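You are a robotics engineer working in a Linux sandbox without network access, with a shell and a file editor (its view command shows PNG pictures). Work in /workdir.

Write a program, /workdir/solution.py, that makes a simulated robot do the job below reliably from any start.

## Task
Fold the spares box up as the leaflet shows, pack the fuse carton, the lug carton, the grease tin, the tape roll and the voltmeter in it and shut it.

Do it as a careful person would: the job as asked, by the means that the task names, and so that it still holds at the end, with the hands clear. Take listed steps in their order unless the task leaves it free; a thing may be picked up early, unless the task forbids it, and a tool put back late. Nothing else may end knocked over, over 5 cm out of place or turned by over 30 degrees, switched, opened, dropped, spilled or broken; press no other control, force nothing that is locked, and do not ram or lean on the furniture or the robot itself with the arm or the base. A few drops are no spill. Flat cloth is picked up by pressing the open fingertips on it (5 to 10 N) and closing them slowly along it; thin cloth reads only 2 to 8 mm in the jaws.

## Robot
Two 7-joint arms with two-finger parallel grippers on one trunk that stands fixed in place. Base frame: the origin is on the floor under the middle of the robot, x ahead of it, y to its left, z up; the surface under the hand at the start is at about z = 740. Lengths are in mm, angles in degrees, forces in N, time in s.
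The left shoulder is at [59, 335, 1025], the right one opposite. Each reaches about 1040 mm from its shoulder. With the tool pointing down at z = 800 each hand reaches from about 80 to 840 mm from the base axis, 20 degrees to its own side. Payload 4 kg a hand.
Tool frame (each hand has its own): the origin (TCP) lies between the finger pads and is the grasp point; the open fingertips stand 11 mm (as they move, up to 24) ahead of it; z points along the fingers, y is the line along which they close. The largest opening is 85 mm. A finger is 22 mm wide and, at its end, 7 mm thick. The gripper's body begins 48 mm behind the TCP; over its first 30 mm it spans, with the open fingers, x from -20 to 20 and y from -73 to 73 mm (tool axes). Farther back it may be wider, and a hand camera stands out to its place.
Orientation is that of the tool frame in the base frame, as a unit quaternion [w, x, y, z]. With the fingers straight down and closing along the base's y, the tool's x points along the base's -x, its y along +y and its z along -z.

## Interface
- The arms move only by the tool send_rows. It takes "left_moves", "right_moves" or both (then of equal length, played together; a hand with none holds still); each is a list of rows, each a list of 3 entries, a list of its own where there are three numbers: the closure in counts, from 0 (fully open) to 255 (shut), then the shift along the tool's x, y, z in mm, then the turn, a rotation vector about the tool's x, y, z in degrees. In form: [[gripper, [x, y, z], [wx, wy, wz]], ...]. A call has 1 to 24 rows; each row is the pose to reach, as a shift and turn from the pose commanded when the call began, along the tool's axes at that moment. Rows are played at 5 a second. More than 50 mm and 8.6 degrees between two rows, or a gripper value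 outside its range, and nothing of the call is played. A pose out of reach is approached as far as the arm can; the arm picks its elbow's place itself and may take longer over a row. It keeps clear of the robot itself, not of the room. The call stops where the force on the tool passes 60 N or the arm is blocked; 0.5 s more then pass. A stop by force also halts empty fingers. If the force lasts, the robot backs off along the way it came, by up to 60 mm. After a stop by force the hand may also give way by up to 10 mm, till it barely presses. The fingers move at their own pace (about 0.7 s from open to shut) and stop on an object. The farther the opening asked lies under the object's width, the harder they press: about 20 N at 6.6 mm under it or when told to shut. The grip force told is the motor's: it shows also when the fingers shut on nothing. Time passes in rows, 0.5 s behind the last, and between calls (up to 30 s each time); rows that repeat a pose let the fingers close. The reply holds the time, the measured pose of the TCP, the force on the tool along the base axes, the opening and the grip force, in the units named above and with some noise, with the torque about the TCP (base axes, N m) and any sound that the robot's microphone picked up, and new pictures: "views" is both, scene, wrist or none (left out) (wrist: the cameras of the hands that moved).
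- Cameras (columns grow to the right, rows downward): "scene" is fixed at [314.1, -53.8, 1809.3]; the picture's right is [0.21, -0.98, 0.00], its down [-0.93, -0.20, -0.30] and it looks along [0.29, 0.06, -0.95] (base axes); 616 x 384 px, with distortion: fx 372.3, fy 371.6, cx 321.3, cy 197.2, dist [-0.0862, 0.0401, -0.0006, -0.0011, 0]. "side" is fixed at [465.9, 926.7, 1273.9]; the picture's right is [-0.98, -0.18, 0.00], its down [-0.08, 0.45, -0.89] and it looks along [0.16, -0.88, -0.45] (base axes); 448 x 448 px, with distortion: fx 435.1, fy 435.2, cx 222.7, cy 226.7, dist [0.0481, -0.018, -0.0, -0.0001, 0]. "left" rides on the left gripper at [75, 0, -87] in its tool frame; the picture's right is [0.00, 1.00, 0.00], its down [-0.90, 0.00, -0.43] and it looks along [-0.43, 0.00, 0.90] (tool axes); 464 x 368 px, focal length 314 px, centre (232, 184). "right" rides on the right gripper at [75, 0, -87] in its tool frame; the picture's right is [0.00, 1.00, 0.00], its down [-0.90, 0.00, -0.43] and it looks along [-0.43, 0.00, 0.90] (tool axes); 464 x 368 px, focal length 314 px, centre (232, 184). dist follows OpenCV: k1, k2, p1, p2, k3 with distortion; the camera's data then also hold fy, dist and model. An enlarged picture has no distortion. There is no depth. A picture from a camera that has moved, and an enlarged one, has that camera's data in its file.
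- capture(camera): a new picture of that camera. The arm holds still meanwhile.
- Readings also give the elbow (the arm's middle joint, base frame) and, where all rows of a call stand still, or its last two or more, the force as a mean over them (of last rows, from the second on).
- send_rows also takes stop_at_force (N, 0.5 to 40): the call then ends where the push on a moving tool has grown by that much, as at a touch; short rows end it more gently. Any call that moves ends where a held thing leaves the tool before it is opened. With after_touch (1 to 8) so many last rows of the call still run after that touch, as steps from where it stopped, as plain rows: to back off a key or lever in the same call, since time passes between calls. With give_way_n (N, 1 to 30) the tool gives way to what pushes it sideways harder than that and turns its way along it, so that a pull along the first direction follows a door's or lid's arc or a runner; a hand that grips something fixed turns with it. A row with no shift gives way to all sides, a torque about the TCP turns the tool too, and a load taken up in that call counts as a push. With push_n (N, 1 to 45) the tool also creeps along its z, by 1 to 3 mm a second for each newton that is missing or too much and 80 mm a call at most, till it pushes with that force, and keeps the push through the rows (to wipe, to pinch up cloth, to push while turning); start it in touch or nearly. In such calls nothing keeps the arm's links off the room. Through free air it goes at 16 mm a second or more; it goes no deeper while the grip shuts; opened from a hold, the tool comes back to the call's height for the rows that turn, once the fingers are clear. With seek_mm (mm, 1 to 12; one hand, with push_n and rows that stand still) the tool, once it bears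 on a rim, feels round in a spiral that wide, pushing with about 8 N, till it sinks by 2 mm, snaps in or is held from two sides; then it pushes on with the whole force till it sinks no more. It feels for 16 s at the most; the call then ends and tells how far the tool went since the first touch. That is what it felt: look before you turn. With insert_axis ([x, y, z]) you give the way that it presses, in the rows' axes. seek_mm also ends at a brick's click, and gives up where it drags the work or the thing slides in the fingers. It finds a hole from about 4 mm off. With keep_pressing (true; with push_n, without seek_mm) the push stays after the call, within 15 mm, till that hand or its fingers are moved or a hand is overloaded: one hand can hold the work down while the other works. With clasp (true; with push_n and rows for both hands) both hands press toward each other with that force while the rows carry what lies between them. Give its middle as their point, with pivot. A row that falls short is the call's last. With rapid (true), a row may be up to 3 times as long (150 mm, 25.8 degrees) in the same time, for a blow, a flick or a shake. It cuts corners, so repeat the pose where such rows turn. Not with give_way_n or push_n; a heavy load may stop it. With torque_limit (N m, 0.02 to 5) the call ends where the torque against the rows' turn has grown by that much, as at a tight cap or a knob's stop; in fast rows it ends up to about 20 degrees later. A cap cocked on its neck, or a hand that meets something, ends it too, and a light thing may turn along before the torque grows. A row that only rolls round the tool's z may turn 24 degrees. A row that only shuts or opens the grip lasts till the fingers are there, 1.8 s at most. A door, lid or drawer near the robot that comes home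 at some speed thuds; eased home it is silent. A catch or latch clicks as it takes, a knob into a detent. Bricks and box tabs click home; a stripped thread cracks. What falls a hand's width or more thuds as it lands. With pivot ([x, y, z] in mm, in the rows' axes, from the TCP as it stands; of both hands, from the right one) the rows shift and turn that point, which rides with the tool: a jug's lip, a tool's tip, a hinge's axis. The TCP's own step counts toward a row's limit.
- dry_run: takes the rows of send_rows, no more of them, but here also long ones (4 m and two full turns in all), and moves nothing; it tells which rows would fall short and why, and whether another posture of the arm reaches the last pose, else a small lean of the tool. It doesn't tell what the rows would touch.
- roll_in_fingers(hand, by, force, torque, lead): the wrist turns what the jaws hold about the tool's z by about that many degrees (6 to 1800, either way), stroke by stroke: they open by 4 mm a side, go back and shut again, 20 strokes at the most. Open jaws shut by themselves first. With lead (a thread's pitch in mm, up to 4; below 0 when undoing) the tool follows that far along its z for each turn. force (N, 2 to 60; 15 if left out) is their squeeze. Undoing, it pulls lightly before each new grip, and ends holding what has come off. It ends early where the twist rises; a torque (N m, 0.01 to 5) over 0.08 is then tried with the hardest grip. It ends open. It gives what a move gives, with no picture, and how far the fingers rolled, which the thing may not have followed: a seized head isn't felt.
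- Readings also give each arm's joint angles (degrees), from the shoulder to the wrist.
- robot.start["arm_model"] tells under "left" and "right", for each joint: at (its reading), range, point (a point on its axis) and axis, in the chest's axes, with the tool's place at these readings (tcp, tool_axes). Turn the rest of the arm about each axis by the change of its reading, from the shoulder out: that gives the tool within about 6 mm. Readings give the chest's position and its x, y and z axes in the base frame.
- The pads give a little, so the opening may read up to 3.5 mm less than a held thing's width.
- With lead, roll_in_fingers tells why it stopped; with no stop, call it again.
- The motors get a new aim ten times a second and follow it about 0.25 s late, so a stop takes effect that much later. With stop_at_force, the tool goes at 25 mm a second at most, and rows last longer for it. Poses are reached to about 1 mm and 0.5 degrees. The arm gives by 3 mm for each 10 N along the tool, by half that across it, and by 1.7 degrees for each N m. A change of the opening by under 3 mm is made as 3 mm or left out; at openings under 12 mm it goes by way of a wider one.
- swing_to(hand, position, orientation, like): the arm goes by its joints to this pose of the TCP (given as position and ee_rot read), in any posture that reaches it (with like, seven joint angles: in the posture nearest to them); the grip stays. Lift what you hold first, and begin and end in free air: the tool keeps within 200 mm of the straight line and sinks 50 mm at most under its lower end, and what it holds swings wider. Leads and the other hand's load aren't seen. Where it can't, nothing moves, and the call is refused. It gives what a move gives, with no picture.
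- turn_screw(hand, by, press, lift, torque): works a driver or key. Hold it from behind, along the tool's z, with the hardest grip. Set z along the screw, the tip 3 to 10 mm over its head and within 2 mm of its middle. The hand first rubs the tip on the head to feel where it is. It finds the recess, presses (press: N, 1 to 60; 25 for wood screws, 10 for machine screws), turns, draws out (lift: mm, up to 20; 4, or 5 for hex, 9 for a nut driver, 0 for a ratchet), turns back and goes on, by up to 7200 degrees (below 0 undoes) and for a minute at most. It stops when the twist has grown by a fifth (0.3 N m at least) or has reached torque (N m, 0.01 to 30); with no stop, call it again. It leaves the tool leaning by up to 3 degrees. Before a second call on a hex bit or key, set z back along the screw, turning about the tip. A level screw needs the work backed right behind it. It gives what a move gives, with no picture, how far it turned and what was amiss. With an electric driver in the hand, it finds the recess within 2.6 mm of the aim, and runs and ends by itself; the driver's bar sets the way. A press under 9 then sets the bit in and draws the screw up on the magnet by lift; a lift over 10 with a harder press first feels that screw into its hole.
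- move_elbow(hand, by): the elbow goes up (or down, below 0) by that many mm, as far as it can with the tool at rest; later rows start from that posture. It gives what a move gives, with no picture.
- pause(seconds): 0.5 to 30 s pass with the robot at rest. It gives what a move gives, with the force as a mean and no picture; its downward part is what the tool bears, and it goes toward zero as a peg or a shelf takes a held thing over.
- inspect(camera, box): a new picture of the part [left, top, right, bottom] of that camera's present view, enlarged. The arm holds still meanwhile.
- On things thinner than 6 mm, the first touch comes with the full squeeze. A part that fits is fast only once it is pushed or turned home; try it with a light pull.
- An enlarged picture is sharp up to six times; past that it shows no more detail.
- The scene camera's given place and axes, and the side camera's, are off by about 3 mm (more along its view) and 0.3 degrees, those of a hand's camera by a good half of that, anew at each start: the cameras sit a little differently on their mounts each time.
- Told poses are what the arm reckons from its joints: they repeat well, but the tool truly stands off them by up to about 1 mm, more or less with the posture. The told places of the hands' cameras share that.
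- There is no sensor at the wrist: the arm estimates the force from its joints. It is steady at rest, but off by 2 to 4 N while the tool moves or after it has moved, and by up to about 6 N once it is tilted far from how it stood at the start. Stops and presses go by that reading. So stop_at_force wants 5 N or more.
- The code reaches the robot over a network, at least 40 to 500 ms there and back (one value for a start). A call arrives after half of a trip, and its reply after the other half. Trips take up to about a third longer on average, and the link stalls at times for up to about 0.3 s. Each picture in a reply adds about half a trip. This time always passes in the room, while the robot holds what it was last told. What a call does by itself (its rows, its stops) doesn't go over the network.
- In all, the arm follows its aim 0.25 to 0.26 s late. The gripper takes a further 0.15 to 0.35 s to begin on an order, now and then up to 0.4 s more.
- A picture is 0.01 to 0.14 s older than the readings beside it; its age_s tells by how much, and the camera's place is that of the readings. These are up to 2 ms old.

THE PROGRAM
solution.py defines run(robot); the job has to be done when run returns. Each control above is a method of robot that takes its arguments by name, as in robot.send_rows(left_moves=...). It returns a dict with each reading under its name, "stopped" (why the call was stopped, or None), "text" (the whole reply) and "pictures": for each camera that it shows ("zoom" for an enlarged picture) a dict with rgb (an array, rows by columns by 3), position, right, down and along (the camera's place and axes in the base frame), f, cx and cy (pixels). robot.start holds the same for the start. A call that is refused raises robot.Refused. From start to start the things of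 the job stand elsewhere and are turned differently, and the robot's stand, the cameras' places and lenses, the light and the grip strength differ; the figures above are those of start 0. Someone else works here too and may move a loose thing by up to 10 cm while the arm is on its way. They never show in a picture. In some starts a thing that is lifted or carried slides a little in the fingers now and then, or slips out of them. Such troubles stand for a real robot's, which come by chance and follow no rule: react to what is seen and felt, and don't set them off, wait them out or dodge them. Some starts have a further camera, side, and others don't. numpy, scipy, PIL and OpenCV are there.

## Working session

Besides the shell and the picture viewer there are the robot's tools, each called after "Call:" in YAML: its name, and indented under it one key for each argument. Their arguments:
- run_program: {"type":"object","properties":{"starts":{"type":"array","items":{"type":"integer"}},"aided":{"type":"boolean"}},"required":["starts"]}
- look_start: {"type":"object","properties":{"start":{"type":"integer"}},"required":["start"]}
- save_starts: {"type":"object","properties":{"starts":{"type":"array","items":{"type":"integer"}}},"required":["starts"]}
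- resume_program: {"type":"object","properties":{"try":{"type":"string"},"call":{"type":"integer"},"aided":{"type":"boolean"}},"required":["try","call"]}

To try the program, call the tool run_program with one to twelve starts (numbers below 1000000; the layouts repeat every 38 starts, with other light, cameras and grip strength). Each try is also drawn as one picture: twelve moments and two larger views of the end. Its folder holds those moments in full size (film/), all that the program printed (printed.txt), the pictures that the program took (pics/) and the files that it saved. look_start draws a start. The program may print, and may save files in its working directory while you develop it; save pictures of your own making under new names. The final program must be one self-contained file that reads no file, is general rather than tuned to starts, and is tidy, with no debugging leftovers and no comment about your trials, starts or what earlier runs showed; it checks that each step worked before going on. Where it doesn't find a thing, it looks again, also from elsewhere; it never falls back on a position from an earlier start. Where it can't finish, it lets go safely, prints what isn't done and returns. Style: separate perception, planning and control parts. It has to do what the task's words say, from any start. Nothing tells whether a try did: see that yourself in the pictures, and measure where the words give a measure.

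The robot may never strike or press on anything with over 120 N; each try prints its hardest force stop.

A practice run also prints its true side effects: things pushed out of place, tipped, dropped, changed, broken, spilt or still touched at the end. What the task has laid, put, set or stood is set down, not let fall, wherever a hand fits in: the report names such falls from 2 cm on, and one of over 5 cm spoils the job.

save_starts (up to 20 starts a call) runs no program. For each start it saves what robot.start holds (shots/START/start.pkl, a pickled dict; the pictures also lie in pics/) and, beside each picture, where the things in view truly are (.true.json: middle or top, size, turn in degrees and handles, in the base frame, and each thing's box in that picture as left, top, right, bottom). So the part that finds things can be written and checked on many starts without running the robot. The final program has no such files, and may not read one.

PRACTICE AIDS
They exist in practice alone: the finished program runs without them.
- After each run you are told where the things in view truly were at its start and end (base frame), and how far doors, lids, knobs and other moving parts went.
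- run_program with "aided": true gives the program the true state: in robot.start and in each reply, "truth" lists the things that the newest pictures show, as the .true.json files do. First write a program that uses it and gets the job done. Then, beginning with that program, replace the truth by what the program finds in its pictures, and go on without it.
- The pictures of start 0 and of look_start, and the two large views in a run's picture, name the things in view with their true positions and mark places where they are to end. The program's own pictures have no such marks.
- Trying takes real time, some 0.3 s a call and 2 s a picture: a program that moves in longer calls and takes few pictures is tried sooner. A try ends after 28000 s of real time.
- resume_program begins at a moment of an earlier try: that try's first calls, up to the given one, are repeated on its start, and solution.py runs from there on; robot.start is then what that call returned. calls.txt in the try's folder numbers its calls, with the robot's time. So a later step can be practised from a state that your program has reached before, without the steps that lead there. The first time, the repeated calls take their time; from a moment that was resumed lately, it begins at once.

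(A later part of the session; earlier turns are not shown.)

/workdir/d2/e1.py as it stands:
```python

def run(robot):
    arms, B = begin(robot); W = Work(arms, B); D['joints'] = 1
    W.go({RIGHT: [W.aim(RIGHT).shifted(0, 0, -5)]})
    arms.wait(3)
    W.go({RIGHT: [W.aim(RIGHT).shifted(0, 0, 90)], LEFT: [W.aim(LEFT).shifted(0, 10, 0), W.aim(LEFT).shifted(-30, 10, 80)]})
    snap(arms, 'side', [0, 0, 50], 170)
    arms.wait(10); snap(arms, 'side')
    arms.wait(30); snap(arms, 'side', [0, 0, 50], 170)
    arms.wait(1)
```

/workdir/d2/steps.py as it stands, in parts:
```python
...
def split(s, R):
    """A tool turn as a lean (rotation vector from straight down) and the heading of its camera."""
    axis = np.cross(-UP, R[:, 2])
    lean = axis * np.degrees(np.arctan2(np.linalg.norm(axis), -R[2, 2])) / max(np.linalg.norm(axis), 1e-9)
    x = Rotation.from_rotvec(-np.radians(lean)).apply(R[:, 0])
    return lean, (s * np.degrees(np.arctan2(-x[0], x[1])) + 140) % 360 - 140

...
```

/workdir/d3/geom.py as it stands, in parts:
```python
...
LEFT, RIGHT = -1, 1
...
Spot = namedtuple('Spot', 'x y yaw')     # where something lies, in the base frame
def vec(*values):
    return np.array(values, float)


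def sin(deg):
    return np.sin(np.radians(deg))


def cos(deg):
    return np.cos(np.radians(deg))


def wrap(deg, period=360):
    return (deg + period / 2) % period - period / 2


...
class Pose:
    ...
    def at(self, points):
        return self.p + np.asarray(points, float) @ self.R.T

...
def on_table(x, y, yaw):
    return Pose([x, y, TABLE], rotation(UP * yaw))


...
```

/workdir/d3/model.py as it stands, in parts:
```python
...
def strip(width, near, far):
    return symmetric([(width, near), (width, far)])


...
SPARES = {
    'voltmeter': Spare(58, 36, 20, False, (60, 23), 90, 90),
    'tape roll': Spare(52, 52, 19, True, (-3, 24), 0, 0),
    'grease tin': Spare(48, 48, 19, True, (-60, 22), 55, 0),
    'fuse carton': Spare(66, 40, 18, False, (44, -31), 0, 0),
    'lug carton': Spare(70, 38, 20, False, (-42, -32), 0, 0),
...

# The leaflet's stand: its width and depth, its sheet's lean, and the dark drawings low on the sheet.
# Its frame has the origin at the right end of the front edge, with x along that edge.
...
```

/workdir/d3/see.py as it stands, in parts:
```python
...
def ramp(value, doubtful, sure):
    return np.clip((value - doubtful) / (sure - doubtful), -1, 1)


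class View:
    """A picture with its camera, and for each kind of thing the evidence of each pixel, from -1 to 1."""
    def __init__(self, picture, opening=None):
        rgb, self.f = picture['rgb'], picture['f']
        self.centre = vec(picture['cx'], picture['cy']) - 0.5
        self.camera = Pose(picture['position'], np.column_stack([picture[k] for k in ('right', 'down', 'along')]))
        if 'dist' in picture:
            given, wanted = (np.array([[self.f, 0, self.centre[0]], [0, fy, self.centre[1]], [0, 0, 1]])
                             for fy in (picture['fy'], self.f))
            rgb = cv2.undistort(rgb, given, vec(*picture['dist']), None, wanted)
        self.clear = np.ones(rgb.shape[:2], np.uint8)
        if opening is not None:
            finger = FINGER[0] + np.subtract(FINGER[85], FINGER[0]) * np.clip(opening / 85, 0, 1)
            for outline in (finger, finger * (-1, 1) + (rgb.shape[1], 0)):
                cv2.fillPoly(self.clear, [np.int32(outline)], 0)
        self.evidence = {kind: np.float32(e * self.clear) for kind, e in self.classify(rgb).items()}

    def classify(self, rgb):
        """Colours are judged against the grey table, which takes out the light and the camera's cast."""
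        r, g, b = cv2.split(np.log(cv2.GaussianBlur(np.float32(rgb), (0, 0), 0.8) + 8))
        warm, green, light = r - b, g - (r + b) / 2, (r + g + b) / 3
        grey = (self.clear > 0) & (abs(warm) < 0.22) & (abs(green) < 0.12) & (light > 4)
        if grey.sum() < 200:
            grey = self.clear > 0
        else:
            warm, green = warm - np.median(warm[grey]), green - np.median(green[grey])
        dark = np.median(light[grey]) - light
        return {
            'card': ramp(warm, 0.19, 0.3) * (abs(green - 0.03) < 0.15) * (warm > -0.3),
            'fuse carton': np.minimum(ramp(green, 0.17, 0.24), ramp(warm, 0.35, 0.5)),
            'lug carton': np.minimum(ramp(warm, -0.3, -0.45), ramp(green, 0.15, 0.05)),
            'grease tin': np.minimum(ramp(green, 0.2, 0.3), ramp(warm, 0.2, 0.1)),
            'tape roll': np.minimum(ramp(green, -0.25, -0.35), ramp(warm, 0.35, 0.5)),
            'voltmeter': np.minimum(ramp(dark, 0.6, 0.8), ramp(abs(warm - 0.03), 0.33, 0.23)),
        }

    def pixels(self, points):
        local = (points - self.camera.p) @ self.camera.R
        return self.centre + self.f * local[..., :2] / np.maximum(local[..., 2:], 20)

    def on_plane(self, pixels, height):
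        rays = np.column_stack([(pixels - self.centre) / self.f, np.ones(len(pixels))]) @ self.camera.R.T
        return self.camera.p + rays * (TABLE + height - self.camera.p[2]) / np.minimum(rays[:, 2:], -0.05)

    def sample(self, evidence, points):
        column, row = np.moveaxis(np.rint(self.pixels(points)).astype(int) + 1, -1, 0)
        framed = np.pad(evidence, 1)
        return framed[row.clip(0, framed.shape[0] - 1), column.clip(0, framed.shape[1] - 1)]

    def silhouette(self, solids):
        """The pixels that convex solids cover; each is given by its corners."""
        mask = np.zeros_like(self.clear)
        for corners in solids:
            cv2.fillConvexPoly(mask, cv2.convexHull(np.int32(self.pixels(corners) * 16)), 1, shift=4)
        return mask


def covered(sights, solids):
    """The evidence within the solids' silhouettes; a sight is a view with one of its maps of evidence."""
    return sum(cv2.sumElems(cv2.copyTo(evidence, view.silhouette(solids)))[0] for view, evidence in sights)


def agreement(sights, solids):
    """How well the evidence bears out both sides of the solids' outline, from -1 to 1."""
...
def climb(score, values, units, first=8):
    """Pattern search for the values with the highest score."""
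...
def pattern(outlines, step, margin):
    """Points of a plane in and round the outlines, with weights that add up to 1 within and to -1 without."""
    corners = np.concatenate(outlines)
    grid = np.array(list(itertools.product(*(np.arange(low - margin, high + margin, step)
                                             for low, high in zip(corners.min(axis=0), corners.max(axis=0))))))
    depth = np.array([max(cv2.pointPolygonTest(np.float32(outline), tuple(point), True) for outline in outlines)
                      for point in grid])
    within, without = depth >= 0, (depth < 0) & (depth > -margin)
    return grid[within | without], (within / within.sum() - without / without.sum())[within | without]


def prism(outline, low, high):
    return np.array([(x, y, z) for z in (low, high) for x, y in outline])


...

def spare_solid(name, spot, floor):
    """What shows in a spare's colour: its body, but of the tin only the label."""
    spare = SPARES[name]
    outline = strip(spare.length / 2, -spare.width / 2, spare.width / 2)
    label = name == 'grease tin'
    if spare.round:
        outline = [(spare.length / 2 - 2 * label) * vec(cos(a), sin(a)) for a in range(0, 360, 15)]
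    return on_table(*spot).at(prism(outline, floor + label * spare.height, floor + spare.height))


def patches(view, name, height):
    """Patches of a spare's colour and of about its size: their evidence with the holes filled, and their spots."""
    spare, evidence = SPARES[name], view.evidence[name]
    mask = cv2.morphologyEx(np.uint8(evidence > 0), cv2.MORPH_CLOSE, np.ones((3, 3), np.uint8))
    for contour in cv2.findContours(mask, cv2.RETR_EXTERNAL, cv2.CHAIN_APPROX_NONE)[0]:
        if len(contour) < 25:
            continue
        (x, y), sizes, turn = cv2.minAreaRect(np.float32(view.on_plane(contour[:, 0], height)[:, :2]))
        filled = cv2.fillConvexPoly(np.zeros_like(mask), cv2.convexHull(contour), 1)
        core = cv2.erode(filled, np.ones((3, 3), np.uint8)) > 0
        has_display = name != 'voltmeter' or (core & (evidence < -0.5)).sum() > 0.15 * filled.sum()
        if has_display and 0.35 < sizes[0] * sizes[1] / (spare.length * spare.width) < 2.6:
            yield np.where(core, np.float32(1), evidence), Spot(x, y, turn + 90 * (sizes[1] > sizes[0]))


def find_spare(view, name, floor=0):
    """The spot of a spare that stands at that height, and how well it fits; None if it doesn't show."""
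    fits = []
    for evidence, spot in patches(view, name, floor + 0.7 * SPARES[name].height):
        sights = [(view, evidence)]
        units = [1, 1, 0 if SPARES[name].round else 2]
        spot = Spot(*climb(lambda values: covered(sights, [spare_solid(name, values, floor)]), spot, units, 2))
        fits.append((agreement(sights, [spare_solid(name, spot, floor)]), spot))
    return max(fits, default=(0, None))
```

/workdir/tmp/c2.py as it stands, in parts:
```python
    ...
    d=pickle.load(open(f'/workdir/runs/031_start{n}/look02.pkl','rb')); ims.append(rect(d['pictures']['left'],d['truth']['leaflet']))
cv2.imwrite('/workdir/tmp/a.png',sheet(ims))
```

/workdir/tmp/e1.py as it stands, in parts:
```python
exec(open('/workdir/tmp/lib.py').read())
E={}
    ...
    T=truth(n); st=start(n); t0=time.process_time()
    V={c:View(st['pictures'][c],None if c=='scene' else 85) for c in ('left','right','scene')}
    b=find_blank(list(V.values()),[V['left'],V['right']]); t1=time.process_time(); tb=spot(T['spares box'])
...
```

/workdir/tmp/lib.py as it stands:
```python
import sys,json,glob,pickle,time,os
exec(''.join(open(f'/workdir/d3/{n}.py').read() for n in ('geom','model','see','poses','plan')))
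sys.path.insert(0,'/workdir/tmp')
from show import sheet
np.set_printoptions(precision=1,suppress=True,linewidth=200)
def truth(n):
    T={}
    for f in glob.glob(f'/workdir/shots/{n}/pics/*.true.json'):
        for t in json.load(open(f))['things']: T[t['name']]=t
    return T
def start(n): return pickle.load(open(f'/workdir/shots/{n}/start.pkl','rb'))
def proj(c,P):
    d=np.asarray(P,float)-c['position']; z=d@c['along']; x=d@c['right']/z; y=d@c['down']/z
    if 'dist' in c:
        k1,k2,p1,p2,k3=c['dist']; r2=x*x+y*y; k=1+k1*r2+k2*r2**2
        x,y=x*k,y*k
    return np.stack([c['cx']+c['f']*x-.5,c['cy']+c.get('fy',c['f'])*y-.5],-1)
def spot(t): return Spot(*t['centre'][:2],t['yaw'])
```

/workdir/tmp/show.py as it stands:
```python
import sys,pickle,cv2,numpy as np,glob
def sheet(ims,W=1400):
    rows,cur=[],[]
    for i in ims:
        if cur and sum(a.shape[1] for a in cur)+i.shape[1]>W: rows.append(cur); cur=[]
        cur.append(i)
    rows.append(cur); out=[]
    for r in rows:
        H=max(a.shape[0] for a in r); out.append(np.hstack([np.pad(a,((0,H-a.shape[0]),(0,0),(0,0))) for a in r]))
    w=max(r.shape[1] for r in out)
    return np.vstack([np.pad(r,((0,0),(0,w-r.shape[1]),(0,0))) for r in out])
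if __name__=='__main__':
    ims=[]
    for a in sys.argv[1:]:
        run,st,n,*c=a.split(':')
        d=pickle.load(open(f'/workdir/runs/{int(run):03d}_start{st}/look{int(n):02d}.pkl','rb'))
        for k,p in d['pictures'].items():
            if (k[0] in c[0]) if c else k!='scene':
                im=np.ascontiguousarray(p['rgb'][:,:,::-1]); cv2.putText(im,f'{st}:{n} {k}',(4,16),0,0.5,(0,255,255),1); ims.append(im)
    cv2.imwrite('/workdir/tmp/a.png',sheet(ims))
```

```bash
cd /workdir; python - <<'E'
s=open('d3/see.py').read()
s=s.replace("""    corners = np.concatenate(outlines)
    grid""","""    corners = np.concatenate(outlines, dtype=float)
    grid""")
open('d3/see.py','w').write(s)
E
time python tmp/e1.py $(seq 0 37)
```

```text
0 B[-1.8  1.  -0.4] q0.79 S[780.  96.  88.] |r(0.32,12)s(0.36,24) |rs |ls |ls |ls 0.9 0.5 0.1
1 B[ 1.8 -1.   0.2] q0.73 S[840. 124.  85.] |l(0.21,486)r |r |ls |ls |ls 0.7 0.5 0.1
2 B[ 1.5 -1.   0.9] q0.71 S[820. 196.  94.] |l(0.26,601)rs(0.39,14) |rs |lrs |ls |lr(0.76,20)s 0.7 0.5 0.1
3 B[ 4.5 -1.   0. ] q0.80 S[692. 132. 106.] dS[-5. -3. -1.] |rs(0.42,24) |s |s |s |ls 0.7 0.5 0.0
4 B[-0.5 -1.2 -0.3] q0.73 S[672. 236.  86.] |l(0.15,504)rs(0.34,10) |s |ls |ls |ls 0.7 0.5 0.1
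5 B[3.5 0.  0.4] q0.82 S[728. 176.  86.] |s(0.21,345) |rs |ls |ls |l 0.7 0.5 0.1
6 B[ 2.  -0.8  0.2] q0.79 S[668. 168.  75.] |r(0.13,13)s |rs |lrs |ls |ls 0.6 0.5 0.1
7 B[-2.8 -1.   0. ] q0.83 S[604.  76.  77.] dS[-9. -1. -2.] |s(0.50,21) |rs |s |s |ls 0.7 0.5 0.1
8 B[-2.5 -2.5  0.2] q0.68 S[748. 104.  90.] |l(0.25,612)rs(0.33,609) |rs |lrs |ls |ls(0.77,14) 0.7 0.5 0.1
9 B[ 1.8 -1.   0. ] q0.81 S[720. 200.  88.] |s(0.56,542) |s |ls |ls |l(0.83,24)s 0.7 0.5 0.1
10 B[-2.2  0.   0.5] q0.74 S[860.  96.  92.] |l(0.26,570)r(0.40,14) |rs |ls |l |ls 0.6 0.5 0.1
11 B[ 0.2 -0.5  0. ] q0.74 S[784.  96. 106.] |r |rs |ls |ls |s 0.7 0.6 0.1
12 B[-2. -1.  0.] q0.80 S[724. 124.  94.] dS[-7.  1. -1.] |rs(0.69,118) |s |ls |s |l(0.54,19)s 0.6 0.5 0.1
13 B[-0.5 -1.8 -0.6] q0.83 S[660. 184.  85.] dS[-11.   4.   0.] |rs(0.63,153) |rs |lr |ls |lr(0.48,14)s(0.68,16) 0.6 0.5 0.1
14 B[0.2 0.  0.1] q0.80 S[824.  84.  92.] |l(0.17,571) |r |ls |ls |ls 0.7 0.5 0.1
15 B[0.8 0.  0.2] q0.76 S[816. 176.  99.] |r(0.67,6) |r(0.87,6)s |l |ls |ls 0.7 0.5 0.1
16 B[-0.2 -1.5  0.2] q0.62 S[676. 164.  97.] dS[ 2. -1.  0.] |r |s |ls |ls |ls 0.7 0.5 0.1
17 B[ 2.  -1.5  0.2] q0.84 S[724.  80.  90.] |rs(0.50,24) |r |s |ls |ls 0.7 0.5 0.0
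18 B[-0.8 -1.2 -0.7] q0.73 S[748. 220.  86.] |r(0.31,8) |r |ls |s |ls 0.7 0.5 0.1
19 B[ 0.8 -0.8  0.2] q0.79 S[608. 140.  73.] dS[3. 1. 0.] |rs |rs |s |ls |ls 0.6 0.5 0.1
20 B[-0.8 -0.5  0.4] q0.74 S[600. 188.  76.] dS[-9. -0. -1.] |r |rs(0.65,13) |s |s |s 0.7 0.5 0.1
21 B[-1.  -0.2 -0.2] q0.78 S[596. 280.  79.] dS[-2.  2. -1.] |l(0.17,620)r(0.30,12)s |rs |lrs |s |s 0.7 0.5 0.1
22 B[-1.8 -0.2  0.4] q0.75 S[632.  68.  79.] |l(0.21,565)rs(0.66,540) |s(0.79,1015) |ls |s(0.31,20) |ls 0.7 0.5 0.1
23 B[ 0.8  0.2 -0.2] q0.70 S[760. 164.  90.] |rs |s |ls |ls |s 0.6 0.5 0.1
24 B[-0.8  0.5 -0.6] q0.72 S[640. 148.  95.] dS[-1.  2.  0.] |rs(0.51,14) |s |ls |ls |ls 0.6 0.5 0.1
25 B[ 2.   1.  -0.2] q0.60 S[808. 224.  94.] |s(0.32,1257) |rs |ls |ls |ls 0.7 0.5 0.1
26 B[2.  0.2 0.8] q0.55 S[756. 284.  89.] |l(0.31,463)r(0.25,11) |rs |ls |l |ls 0.6 0.5 0.1
27 B[3.  0.8 0.2] q0.69 S[740. 200.  88.] |rs(0.61,14) |rs(0.39,13) |l |s |ls 0.7 0.5 0.1
28 B[-3.5 -1.5  0.6] q0.83 S[672. 108.  97.] dS[-7. -3. -1.] |r(0.42,26)s |s |ls |ls |s 0.7 0.5 0.1
29 B[ 0.2 -0.2  0.3] q0.73 S[772. 104.  85.] |rs(0.38,522) |r |ls(0.80,14) |ls(0.82,12) |ls 0.7 0.5 0.1
30 B[ 1.  -0.8  0.4] q0.67 S[752. 104.  95.] |r(0.71,7)s |rs |ls |ls |ls 0.7 0.5 0.1
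31 B[-1.  -2.   0.6] q0.65 S[700. 152.  91.] |l(0.13,519)rs(0.19,360) |s |ls |ls |ls 0.7 0.5 0.1
32 B[-0.2  0.  -0.1] q0.78 S[736. 168.  88.] dS[-6.  1. -3.] |r |rs |ls |ls |ls 0.7 0.5 0.1
33 B[-0.2  1.  -0.4] q0.56 S[672.  32.  95.] | |s |ls |s |ls 0.7 0.5 0.1
34 B[0.  0.5 0.3] q0.82 S[708. 224.  85.] |r |rs |ls |ls |s 0.6 0.5 0.1
35 B[-2.2 -0.8  0.8] q0.76 S[740. 124.  89.] |l(0.25,545)r |rs |l |ls |ls 0.6 0.5 0.1
36 B[-1.  -0.2  0.4] q0.70 S[692. 208.  90.] dS[-3.  1. -1.] |r(0.32,13)s |rs |l(0.87,5)s |s |l(0.78,5)s 0.7 0.5 0.1
37 B[-2.2  0.  -0.3] q0.74 S[816. 164.  99.] |s |rs |ls |ls |ls 0.8 0.5 0.1
('voltmeter', False) 42 30 q [0.13, 0.3, 0.67] err [ 3.8 12.2 14. ] yaw [ 2.  32.2 51.4]
('voltmeter', True) 25 16 q [0.34, 0.38, 0.5] err [ 9.9 23.9 24.2] yaw [20.1 44.9 87.5]
('tape roll', False) 27 27 q [0.8, 0.84, 0.86] err [1.8 4.  5.8] yaw [0. 0. 0.]
('tape roll', True) 33 32 q [0.39, 0.74, 0.81] err [ 5.4  9.7 13. ] yaw [0. 0. 0.]
('grease tin', False) 38 38 q [0.69, 0.73, 0.83] err [1.9 3.4 5.2] yaw [0. 0. 0.]
('grease tin', True) 34 34 q [0.51, 0.74, 0.78] err [ 5.   9.9 13.5] yaw [0. 0. 0.]
('fuse carton', False) 28 28 q [0.7, 0.75, 0.84] err [1.9 3.2 4. ] yaw [0.4 1.  2.2]
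('fuse carton', True) 36 36 q [0.31, 0.7, 0.77] err [ 5.4  9.1 20.4] yaw [ 1.6  5.5 14.3]
('lug carton', False) 34 34 q [0.48, 0.77, 0.85] err [ 1.6 11.4 23.8] yaw [ 0.4 49.9 87.1]
('lug carton', True) 37 37 q [0.54, 0.73, 0.82] err [ 4.1  9.2 16. ] yaw [0.7 2.1 9.5]
real	0m47.795s
user	0m45.388s
sys	0m2.704s
```

```bash
cd /workdir; cat > tmp/e2.py <<'E'
exec(open('/workdir/tmp/lib.py').read())
ims=[]
for n in map(int,sys.argv[1:]):
    T=truth(n); st=start(n)
    for c in ('right','scene'):
        p=st['pictures'][c]; v=View(p,None if c=='scene' else 85)
        u=proj(p,T['voltmeter']['centre']); h=40 if c=='right' else 20
        x,y=np.int32(u)
        if not (0<x<p['rgb'].shape[1] and 0<y<p['rgb'].shape[0]): continue
        im=np.pad(p['rgb'],((h,h),(h,h),(0,0)))[y:y+2*h,x:x+2*h,::-1]
        x,y=np.int32(v.pixels(np.array(T['voltmeter']['centre'])))
        e=np.pad(v.evidence['voltmeter'],h)[y:y+2*h,x:x+2*h]
        e=np.uint8(np.dstack([e]*3)*127+127)
        im=np.vstack([cv2.resize(a,(138,138),interpolation=cv2.INTER_NEAREST) for a in (im,e)]); cv2.putText(im,f'{n}{c[0]}',(2,12),0,0.45,(0,255,255),1)
        ims.append(im)
cv2.imwrite('/workdir/tmp/a.png',sheet(ims))
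E
python tmp/e2.py 0 1 2 3 4 5 6 7 8 10 12 13 18 21 22 26 28 29 33 36; python - <<'E'
import sys; sys.argv=['x']
exec(open('/workdir/tmp/lib.py').read())
print(truth(0)['voltmeter'])
E
```

```text
{'name': 'voltmeter', 'centre': [690.0, -243.0, 750.0], 'size': [58.0, 36.0, 20.0], 'yaw': 143.0, 'tilt': 0, 'foot_top_z': [740.0, 760.0]}
```

View /workdir/tmp/a.png

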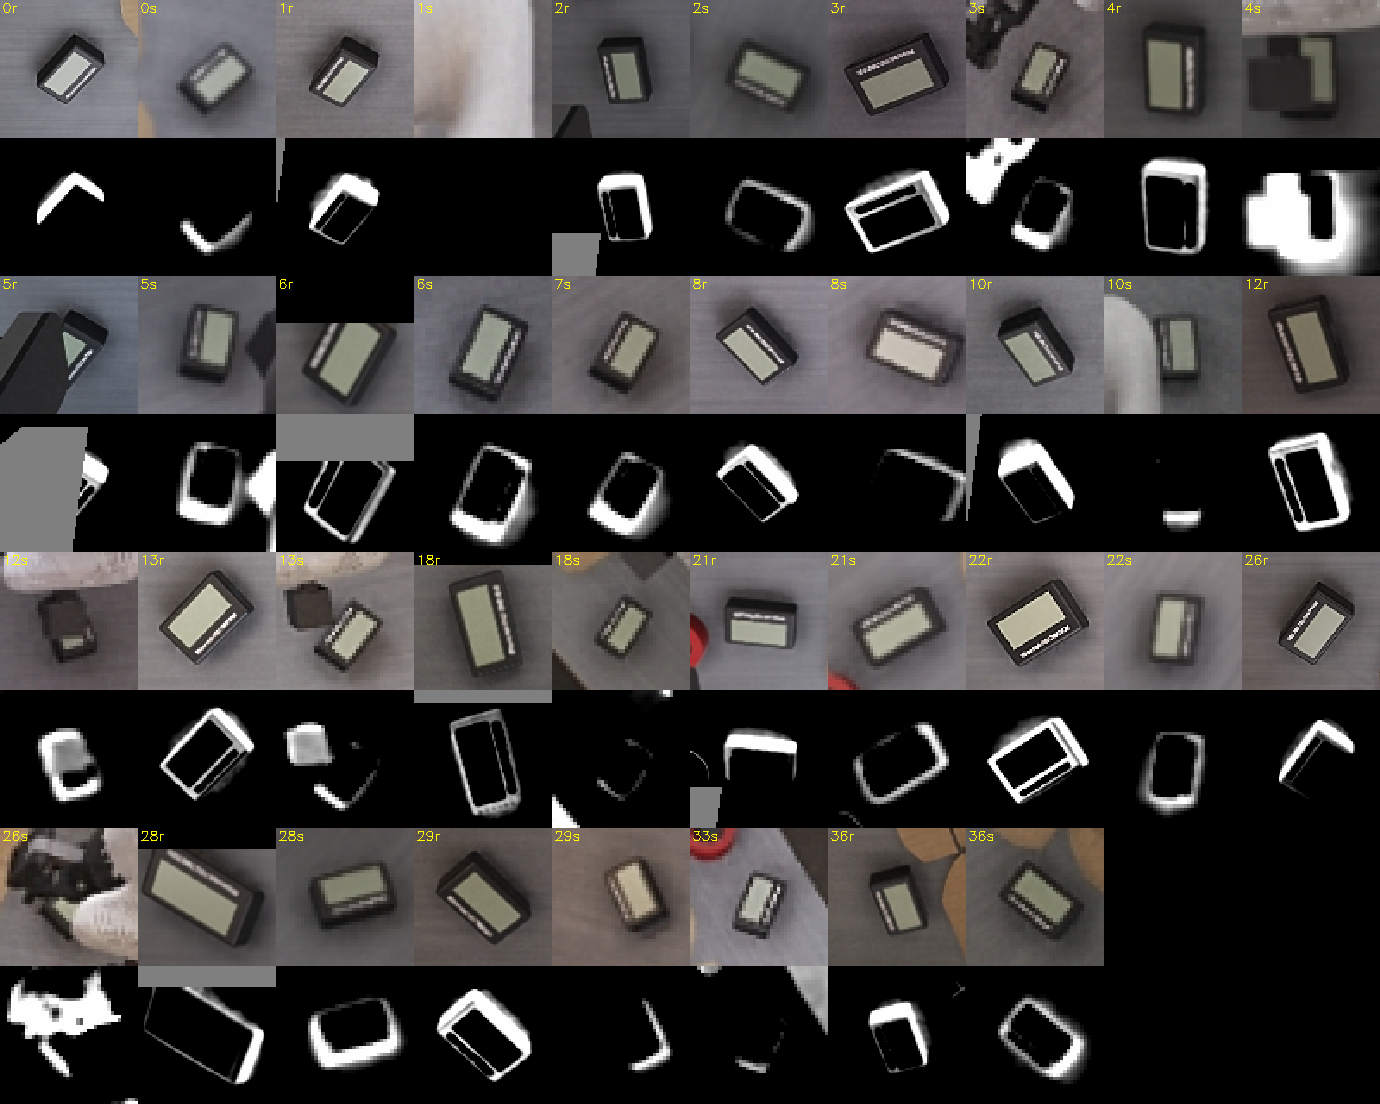

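```bash
cd /workdir; cat > tmp/e3.py <<'E'
exec(open('/workdir/tmp/lib.py').read())
def top(p,sp,h,k=4,half=(45,32)):
    xs,ys=np.meshgrid(np.arange(-half[0]*k,half[0]*k+1)/k,np.arange(half[1]*k,-half[1]*k-1,-1)/k)
    P=on_table(*sp).at(np.dstack([xs,ys,xs*0+h])); u=np.float32(proj(p,P))
    return cv2.remap(p['rgb'],u[...,0],u[...,1],cv2.INTER_LINEAR)
ims=[]; 
for f in sorted(glob.glob('/workdir/runs/03*/look*.pkl')):
    d=pickle.load(open(f,'rb'))
    if d.get('name')=='voltmeter':
        t=d['truth']['voltmeter']; p=list(d['pictures'].values())[0]
        im=np.ascontiguousarray(top(p,spot(t),t['centre'][2]+10-740,3)[:,:,::-1]); cv2.putText(im,f[14:],(2,12),0,0.45,(0,255,255),1); ims.append(im)
acc=[]
for n in range(38):
    T=truth(n); st=start(n); p=st['pictures']['right']; u=proj(p,T['voltmeter']['centre'])
    if 40<u[0]<420 and 40<u[1]<200:
        im=top(p,spot(T['voltmeter']),20); r,g,b=cv2.split(np.log(np.float32(im)+8)); F=np.dstack([(r+g+b)/3,r-b,g-(r+b)/2])
        tab=np.median(np.r_[F[:10].reshape(-1,3),F[-10:].reshape(-1,3)],axis=0); acc.append(F-tab)
A=np.mean(acc,0); print(len(acc))
np.set_printoptions(precision=2)
print('along x at y=+4', A[128-16,::8,0]); print('along y (from +32) at x=0',A[::4,150:210,0].mean(1))
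D=np.array([a[100:130,150:210].mean((0,1)) for a in acc]); print('display',D.mean(0),D.min(0),D.max(0))
ims.append(np.uint8(np.clip(np.dstack([A[...,0]]*3)*120+128,0,255)))
cv2.imwrite('/workdir/tmp/a.png',sheet(ims))
E
python tmp/e3.py
```

```text
17
along x at y=+4 [-0.04 -0.07 -0.12 -0.17 -0.21 -0.37 -0.47 -0.6  -0.53 -0.54 -0.64 -0.29  0.18  0.37  0.37  0.36  0.36  0.36  0.36  0.37  0.36  0.36  0.36  0.37  0.36  0.37  0.37  0.37  0.36  0.36  0.37  0.37  0.38
  0.25 -0.25 -0.72 -0.55 -0.44 -0.41 -0.34 -0.28 -0.16 -0.11 -0.06 -0.03 -0.  ]
along y (from +32) at x=0 [-0.11 -0.13 -0.16 -0.2  -0.26 -0.33 -0.36 -0.37 -0.4  -0.42 -0.42 -0.45 -0.49 -0.51 -0.52 -0.55 -0.51 -0.37 -0.16  0.03  0.28  0.34  0.36  0.36  0.37  0.37  0.36  0.36  0.36  0.36  0.36  0.36  0.36
  0.37  0.37  0.31  0.18  0.01 -0.18 -0.34 -0.42 -0.29 -0.12 -0.03  0.04 -0.1  -0.25 -0.51 -0.54 -0.59 -0.62 -0.52 -0.46 -0.43 -0.39 -0.35 -0.32 -0.28 -0.24 -0.2  -0.17 -0.15 -0.13 -0.1  -0.08]
display [0.36 0.1  0.09] [0.31 0.04 0.07] [0.45 0.13 0.11]
```

View /workdir/tmp/a.png

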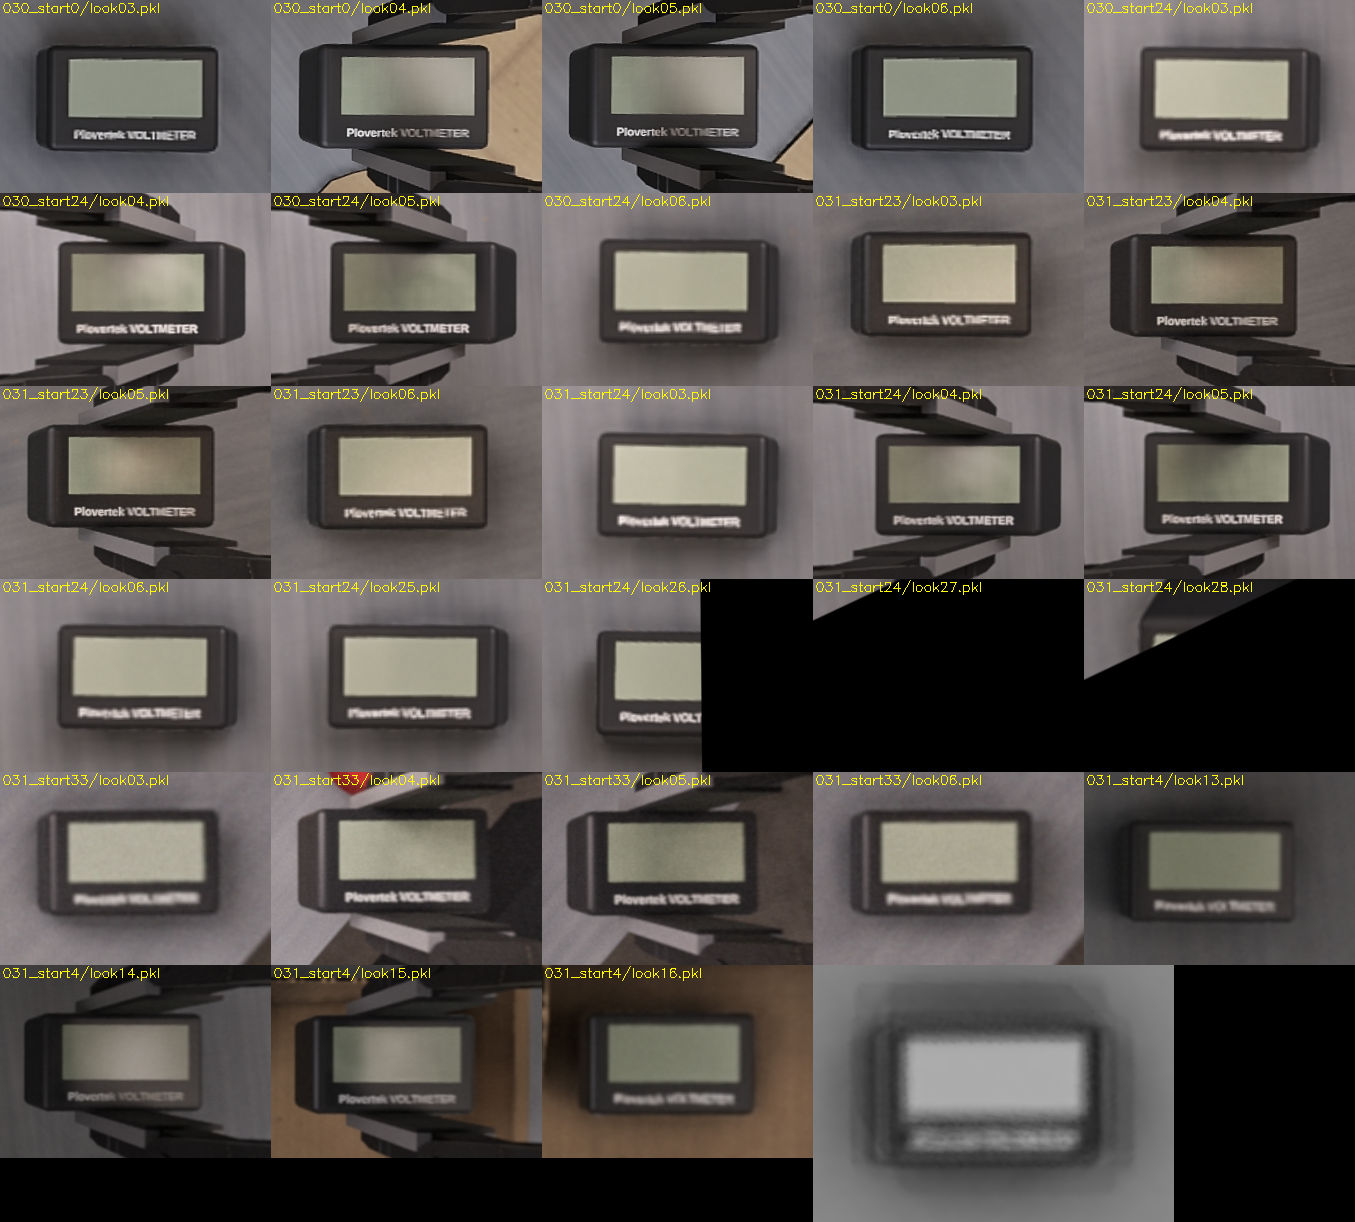

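```bash
cd /workdir; python - <<'E'
s=open('d3/see.py').read()
a=s.index('def spare_solid'); 
s=s[:a]+'''def spare_solid(name, spot, floor):
    """What shows in a spare's colour: its body, but of the tin only the label."""
    spare = SPARES[name]
    outline = strip(spare.length / 2, -spare.width / 2, spare.width / 2)
    label = name == 'grease tin'
    if spare.round:
        outline = [(spare.length / 2 - 2 * label) * vec(cos(a), sin(a)) for a in range(0, 360, 15)]
    return on_table(*spot).at(prism(outline, floor + label * spare.height, floor + spare.height))


def patches(view, mask, height, mode=cv2.RETR_EXTERNAL):
    """The outlines in a mask, each with its spot, length and width if it lies at that height."""
    for contour in cv2.findContours(np.uint8(mask), mode, cv2.CHAIN_APPROX_NONE)[0]:
        if len(contour) >= 20:
            (x, y), sizes, turn = cv2.minAreaRect(np.float32(view.on_plane(contour[:, 0], height)[:, :2]))
            yield contour, Spot(x, y, turn + 90 * (sizes[1] > sizes[0])), max(sizes), min(sizes)


def fits_by_colour(view, name, floor):
    """Fits of a spare's shape to the patches of its colour that have about its size."""
    spare, evidence = SPARES[name], view.evidence[name]
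    mask = cv2.morphologyEx(np.uint8(evidence > 0), cv2.MORPH_CLOSE, np.ones((3, 3), np.uint8))
    for contour, spot, length, width in patches(view, mask, floor + 0.7 * spare.height):
        if 0.35 < length * width / (spare.length * spare.width) < 2.6:
            core = cv2.erode(cv2.fillConvexPoly(0 * mask, cv2.convexHull(contour), 1), np.ones((3, 3), np.uint8))
            sights = [(view, np.where(core, np.float32(1), evidence))]
            spot = Spot(*climb(lambda values: covered(sights, [spare_solid(name, values, floor)]),
                               spot, [1, 1, 0 if spare.round else 2], 2))
            yield agreement(sights, [spare_solid(name, spot, floor)]), spot


def fits_by_face(view, floor):
    """Fits of the voltmeter's face to the pale patches that have about the size of its display."""
    height = floor + SPARES['voltmeter'].height
    x, y = (grid.ravel() for grid in np.mgrid[-26:26.1:1.3, -16.5:16.6:1.1])
    shades = sum(shade * (1 + ramp(np.minimum(half - abs(x), np.minimum(y - low, high - y)), 0, 1.5))
                 for half, low, high, shade in VOLTMETER_FACE)
    points = np.column_stack([x, y, np.full_like(x, height)])

    def likeness(spot):
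        pixels = np.float32(view.pixels(on_table(*spot).at(points)))
        light, colour = cv2.remap(view.tones, pixels[None], None, cv2.INTER_LINEAR)[0].T
        contrast = np.mean((light - light.mean()) * (shades - shades.mean())) / shades.std()
        return contrast / np.sqrt(light.var() + 0.01) - np.mean(np.maximum(colour - 0.3, 0))
    spots = []
    for level in np.arange(-0.9, 0.5, 0.15):
        for _, spot, length, width in patches(view, (view.tones[..., 0] > level) & view.clear, height, cv2.RETR_LIST):
            if 34 < length < 56 and 12 < width < 32:
                spots += [Spot(*on_table(*spot).at([0, -3 * side, 0])[:2], spot.yaw + 90 - 90 * side) for side in (-1, 1)]
    for spot in sorted(spots, key=likeness)[-2:]:
        spot = Spot(*climb(likeness, spot, [1, 1, 2], 2))
        yield likeness(spot), spot


def find_spare(view, name, floor=0):
    """How sure the view is of a spare that stands at that height, from 0 to 1, and its spot."""
    fits = fits_by_face(view, floor) if name == 'voltmeter' else fits_by_colour(view, name, floor)
    return max(((quality * (0.5 + 0.5 * view.sample(view.clear, spare_solid(name, spot, floor)).mean()), spot)
                for quality, spot in fits), default=(0, None))
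'''
s=s.replace("""        self.evidence = {kind: np.float32(e * self.clear) for kind, e in self.classify(rgb).items()}

    def classify(self, rgb):""","""        warm, green, light = self.colours(rgb)
        self.tones = np.dstack([light, np.hypot(warm, green)])
        self.evidence = {kind: np.float32(evidence * self.clear) for kind, evidence in {
            'card': ramp(warm, 0.19, 0.3) * (abs(green - 0.03) < 0.15) * (warm > -0.3),
            'fuse carton': np.minimum(ramp(green, 0.17, 0.24), ramp(warm, 0.35, 0.5)),
            'lug carton': np.minimum(ramp(warm, -0.3, -0.45), ramp(green, 0.15, 0.05)),
            'grease tin': np.minimum(ramp(green, 0.2, 0.3), ramp(warm, 0.2, 0.1)),
            'tape roll': np.minimum(ramp(green, -0.25, -0.35), ramp(warm, 0.35, 0.5))}.items()}

    def colours(self, rgb):""")
a=s.index("        if grey.sum() < 200:"); b=s.index("    def pixels")
s=s[:a]+"""        return [tone - (np.median(tone[grey]) if grey.sum() > 200 else usual)
                for tone, usual in ((warm, 0), (green, 0), (light, 4.6))]

"""+s[b:]
open('d3/see.py','w').write(s)
s=open('d3/model.py').read()
s=s.replace("""# The leaflet's stand""","""# The display and the lettering on the voltmeter's dark top: half length, edges across, and paleness.
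VOLTMETER_FACE = [(22.3, -6, 13.3, 1.0), (20, -14, -9.5, 0.6)]

# The leaflet's stand""")
open('d3/model.py','w').write(s)
E
cat > tmp/e4.py <<'E'
exec(open('/workdir/tmp/lib.py').read())
E={}
def add(tag,where,v,k,t,floor):
    q,p=find_spare(v,k,floor); ts=spot(t); vis=v.sample(v.clear,spare_solid(k,ts,floor)).mean()
    e=np.hypot(p.x-ts.x,p.y-ts.y) if p else 999
    E.setdefault((k,tag),[]).append((q,e,0 if SPARES[k].round or not p else abs(wrap(p.yaw-ts.yaw,180)),vis))
    if (q>0.5 and e>(14 if 'scene' in tag else 5.5)) or (q<0.55 and vis==1 and tag not in('scene0',)): print(tag,where,k,f'q{q:.2f} e{e:.0f} vis{vis:.2f}')
for n in range(38):
    T=truth(n); st=start(n)
    for c in ('left','right','scene'):
        v=View(st['pictures'][c],None if c=='scene' else 85)
        for k in SPARES: add('scene0' if c=='scene' else 'wrist0',f'{n}{c[0]}',v,k,T[k],0)
for f in sorted(glob.glob('/workdir/runs/03*/look*.pkl')):
    d=pickle.load(open(f,'rb'))
    for c,p in d['pictures'].items():
        v=View(p,None if c=='scene' else d['hands'][LEFT if c=='left' else RIGHT][2])
        if d['kind']=='spare':
            t=d['truth'][d['name']]; fl=t['centre'][2]-740-SPARES[d['name']].height/2
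            add('held' if fl>20 else 'inbox' if fl>1.5 else 'hover',f[14:]+c[0],v,d['name'],t,fl)
        elif d['kind']=='survey':
            for k in SPARES: add('scene1' if c=='scene' else 'wrist1',f[14:]+c[0],v,k,d['truth'][k],0)
for k,v in sorted(E.items()):
    v=np.array(v); g=v[(v[:,1]<25)&(v[:,0]>0.55)]; b=v[v[:,1]>=25]
    if len(g): print(k,len(v),int((v[:,3]==1).sum()),len(g),'q',np.round(np.percentile(g[:,0],[0,10,50]),2).tolist(),'err',np.percentile(g[:,1],[50,90,100]),'yaw',np.percentile(g[:,2],[50,100]),'false q',round(b[:,0].max(initial=0),2))
E
time python tmp/e4.py
```

```text
scene0 1s voltmeter q0.69 e605 vis1.00
wrist0 2l voltmeter q0.50 e493 vis0.00
wrist0 4l voltmeter q0.54 e683 vis0.00
scene0 4s voltmeter q0.73 e153 vis1.00
wrist0 9l lug carton q0.52 e24 vis0.25
scene0 12s voltmeter q0.78 e616 vis1.00
scene0 13s lug carton q0.68 e16 vis1.00
scene0 14s voltmeter q0.71 e574 vis1.00
wrist0 15r tape roll q0.87 e6 vis1.00
scene0 17s voltmeter q0.69 e485 vis1.00
wrist0 20l voltmeter q0.55 e686 vis0.00
scene0 22s tape roll q0.79 e1015 vis1.00
wrist0 24r voltmeter q0.81 e8 vis0.88
scene0 26s voltmeter q0.66 e524 vis1.00
scene0 27s voltmeter q0.51 e28 vis1.00
wrist0 31l voltmeter q0.52 e686 vis0.00
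wrist0 33r voltmeter q0.52 e95 vis0.00
scene0 35s voltmeter q0.54 e1074 vis1.00
wrist1 030_start0/look02.pkll grease tin q0.79 e6 vis1.00
wrist1 030_start0/look08.pkll voltmeter q0.53 e751 vis0.00
wrist1 030_start24/look02.pklr voltmeter q0.52 e274 vis0.00
wrist1 030_start24/look15.pklr voltmeter q0.52 e295 vis0.00
wrist1 030_start24/look23.pklr voltmeter q0.52 e295 vis0.00
wrist1 030_start4/look02.pkll voltmeter q0.64 e549 vis0.00
wrist1 031_start23/look02.pkll voltmeter q0.59 e673 vis0.00
scene1 031_start23/look02.pkls grease tin q0.00 e999 vis1.00
scene1 031_start23/look07.pkls grease tin q0.00 e999 vis1.00
scene1 031_start23/look12.pkls grease tin q0.00 e999 vis1.00
scene1 031_start23/look13.pkls grease tin q0.00 e999 vis1.00
scene1 031_start23/look18.pkls grease tin q0.00 e999 vis1.00
scene1 031_start23/look19.pkls grease tin q0.00 e999 vis1.00
scene1 031_start23/look20.pkls grease tin q0.00 e999 vis1.00
scene1 031_start23/look20.pkls fuse carton q0.53 e2 vis1.00
scene1 031_start23/look21.pkls grease tin q0.00 e999 vis1.00
scene1 031_start23/look21.pkls fuse carton q0.55 e2 vis1.00
scene1 031_start33/look02.pkls lug carton q0.00 e999 vis1.00
scene1 031_start33/look07.pkls lug carton q0.00 e999 vis1.00
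scene1 031_start33/look08.pkls lug carton q0.00 e999 vis1.00
scene1 031_start33/look09.pkls lug carton q0.00 e999 vis1.00
scene1 031_start33/look10.pkls lug carton q0.00 e999 vis1.00
wrist1 031_start7/look02.pkll voltmeter q0.57 e434 vis0.00
wrist1 031_start7/look07.pkll voltmeter q0.57 e435 vis0.00
wrist1 031_start7/look08.pkll voltmeter q0.57 e435 vis0.00
('fuse carton', 'held') 6 0 2 q [0.68, 0.68, 0.7] err [0.8 1.2 1.3] yaw [0.  0.1] false q 0.0
('fuse carton', 'hover') 4 4 4 q [0.74, 0.74, 0.77] err [1.5 2.1 2.3] yaw [0.1 0.2] false q 0.0
('fuse carton', 'inbox') 2 2 2 q [0.84, 0.85, 0.87] err [1.4 1.5 1.6] yaw [0.1 0.1] false q 0.0
('fuse carton', 'scene0') 38 38 35 q [0.66, 0.73, 0.77] err [ 5.4  8.7 12.3] yaw [1.6 6.6] false q 0.0
('fuse carton', 'scene1') 44 44 42 q [0.57, 0.61, 0.74] err [ 1.8  6.5 10.4] yaw [0.6 9. ] false q 0.0
('fuse carton', 'wrist0') 76 21 28 q [0.59, 0.68, 0.82] err [1.9 3.2 4. ] yaw [0.4 2.2] false q 0.0
('fuse carton', 'wrist1') 88 42 42 q [0.73, 0.74, 0.82] err [3.2 3.9 5.4] yaw [0.3 2.4] false q 0.0
('grease tin', 'held') 4 0 4 q [0.57, 0.6, 0.68] err [1.5 2.4 2.5] yaw [0. 0.] false q 0.0
('grease tin', 'hover') 2 2 2 q [0.84, 0.84, 0.87] err [1.5 1.7 1.7] yaw [0. 0.] false q 0.0
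('grease tin', 'inbox') 2 2 2 q [0.81, 0.82, 0.85] err [1.6 2.3 2.5] yaw [0. 0.] false q 0.0
('grease tin', 'scene0') 38 38 33 q [0.63, 0.76, 0.78] err [ 4.8  9.9 13.5] yaw [0. 0.] false q 0.0
('grease tin', 'scene1') 44 44 36 q [0.76, 0.77, 0.78] err [1.5 4.9 9.9] yaw [0. 0.] false q 0.0
('grease tin', 'wrist0') 76 33 38 q [0.63, 0.7, 0.8] err [1.9 3.4 5.2] yaw [0. 0.] false q 0.0
('grease tin', 'wrist1') 88 29 29 q [0.72, 0.72, 0.8] err [2.3 3.6 5.9] yaw [0. 0.] false q 0.0
('lug carton', 'held') 4 0 2 q [0.72, 0.72, 0.72] err [0.9 1.  1.1] yaw [0.2 0.4] false q 0.0
('lug carton', 'hover') 2 2 2 q [0.79, 0.8, 0.83] err [1.  1.3 1.4] yaw [0. 0.] false q 0.0
('lug carton', 'inbox') 2 2 2 q [0.76, 0.77, 0.83] err [1.6 2.3 2.5] yaw [0.2 0.2] false q 0.0
('lug carton', 'scene0') 38 38 36 q [0.68, 0.75, 0.82] err [ 4.   9.4 16. ] yaw [0.7 9.5] false q 0.0
('lug carton', 'scene1') 44 44 39 q [0.77, 0.77, 0.78] err [ 3.   7.4 10.4] yaw [1.6 6. ] false q 0.0
('lug carton', 'wrist0') 76 24 30 q [0.62, 0.71, 0.84] err [1.5 3.6 5.4] yaw [0.3 3.8] false q 0.0
('lug carton', 'wrist1') 88 29 29 q [0.86, 0.86, 0.88] err [2.  3.5 4.6] yaw [0.3 1.2] false q 0.0
('tape roll', 'held') 12 0 5 q [0.6, 0.6, 0.61] err [1.5 1.7 1.7] yaw [0. 0.] false q 0.0
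('tape roll', 'hover') 10 10 10 q [0.67, 0.76, 0.8] err [1.  2.  2.1] yaw [0. 0.] false q 0.0
('tape roll', 'inbox') 2 2 2 q [0.58, 0.59, 0.64] err [0.9 1.1 1.2] yaw [0. 0.] false q 0.0
('tape roll', 'scene0') 38 38 31 q [0.65, 0.75, 0.81] err [ 5.1  9.7 12.5] yaw [0. 0.] false q 0.79
('tape roll', 'scene1') 44 44 44 q [0.79, 0.79, 0.81] err [4.1 7.7 8.1] yaw [0. 0.] false q 0.0
('tape roll', 'wrist0') 76 20 27 q [0.6, 0.7, 0.86] err [1.8 4.  5.8] yaw [0. 0.] false q 0.0
('tape roll', 'wrist1') 88 31 39 q [0.7, 0.74, 0.82] err [2.4 3.3 3.6] yaw [0. 0.] false q 0.0
('voltmeter', 'held') 12 12 12 q [0.76, 0.82, 0.85] err [1.7 2.7 2.7] yaw [0.2 1.5] false q 0.0
('voltmeter', 'hover') 15 12 12 q [0.9, 0.93, 0.94] err [1.5 1.7 1.8] yaw [0.4 0.8] false q 0.45
('voltmeter', 'inbox') 1 1 1 q [0.91, 0.91, 0.91] err [1.4 1.4 1.4] yaw [0.4 0.4] false q 0.0
('voltmeter', 'scene0') 38 38 30 q [0.68, 0.81, 0.87] err [ 4.9 10.2 12.5] yaw [0.5 1.5] false q 0.78
('voltmeter', 'scene1') 44 44 44 q [0.82, 0.82, 0.88] err [3.6 8.5 8.7] yaw [0.2 1.2] false q 0.0
('voltmeter', 'wrist0') 76 26 32 q [0.62, 0.81, 0.92] err [1.8 3.6 7.8] yaw [0.3 1.2] false q 0.55
('voltmeter', 'wrist1') 88 22 24 q [0.58, 0.89, 0.93] err [2.2 2.4 3.4] yaw [0.4 1.4] false q 0.64
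real	0m13.805s
user	0m13.909s
sys	0m0.818s
```

```bash
cd /workdir; cat > tmp/e5.py <<'E'
exec(open('/workdir/tmp/lib.py').read())
ims=[]
for f in sorted(glob.glob('/workdir/runs/03*/look*.pkl')):
    d=pickle.load(open(f,'rb'))
    if d['kind']!='spare' or '031_start4' not in f and '031_start24' not in f: continue
    for c,p in d['pictures'].items():
        v=View(p,d['hands'][LEFT if c=='left' else RIGHT][2]); k=d['name']
        t=d['truth'][k]; fl=t['centre'][2]-740-SPARES[k].height/2
        if fl>80:
            q,s=find_spare(v,k,fl); im=np.ascontiguousarray(p['rgb'][:,:,::-1])
            cv2.drawContours(im,cv2.findContours(v.clear,cv2.RETR_LIST,cv2.CHAIN_APPROX_NONE)[0],-1,(255,255,0),1)
            if s: cv2.drawContours(im,cv2.findContours(v.silhouette([spare_solid(k,s,fl)]),cv2.RETR_LIST,cv2.CHAIN_APPROX_NONE)[0],-1,(255,255,255),1)
            cv2.putText(im,f'{f[14:]} {q:.2f} {s and np.round(np.subtract(s,spot(t)),1)}',(2,12),0,0.45,(0,255,255),1); ims.append(im)
cv2.imwrite('/workdir/tmp/a.png',sheet(ims[:9]))
E
python tmp/e5.py
```

```text
(no output)
```

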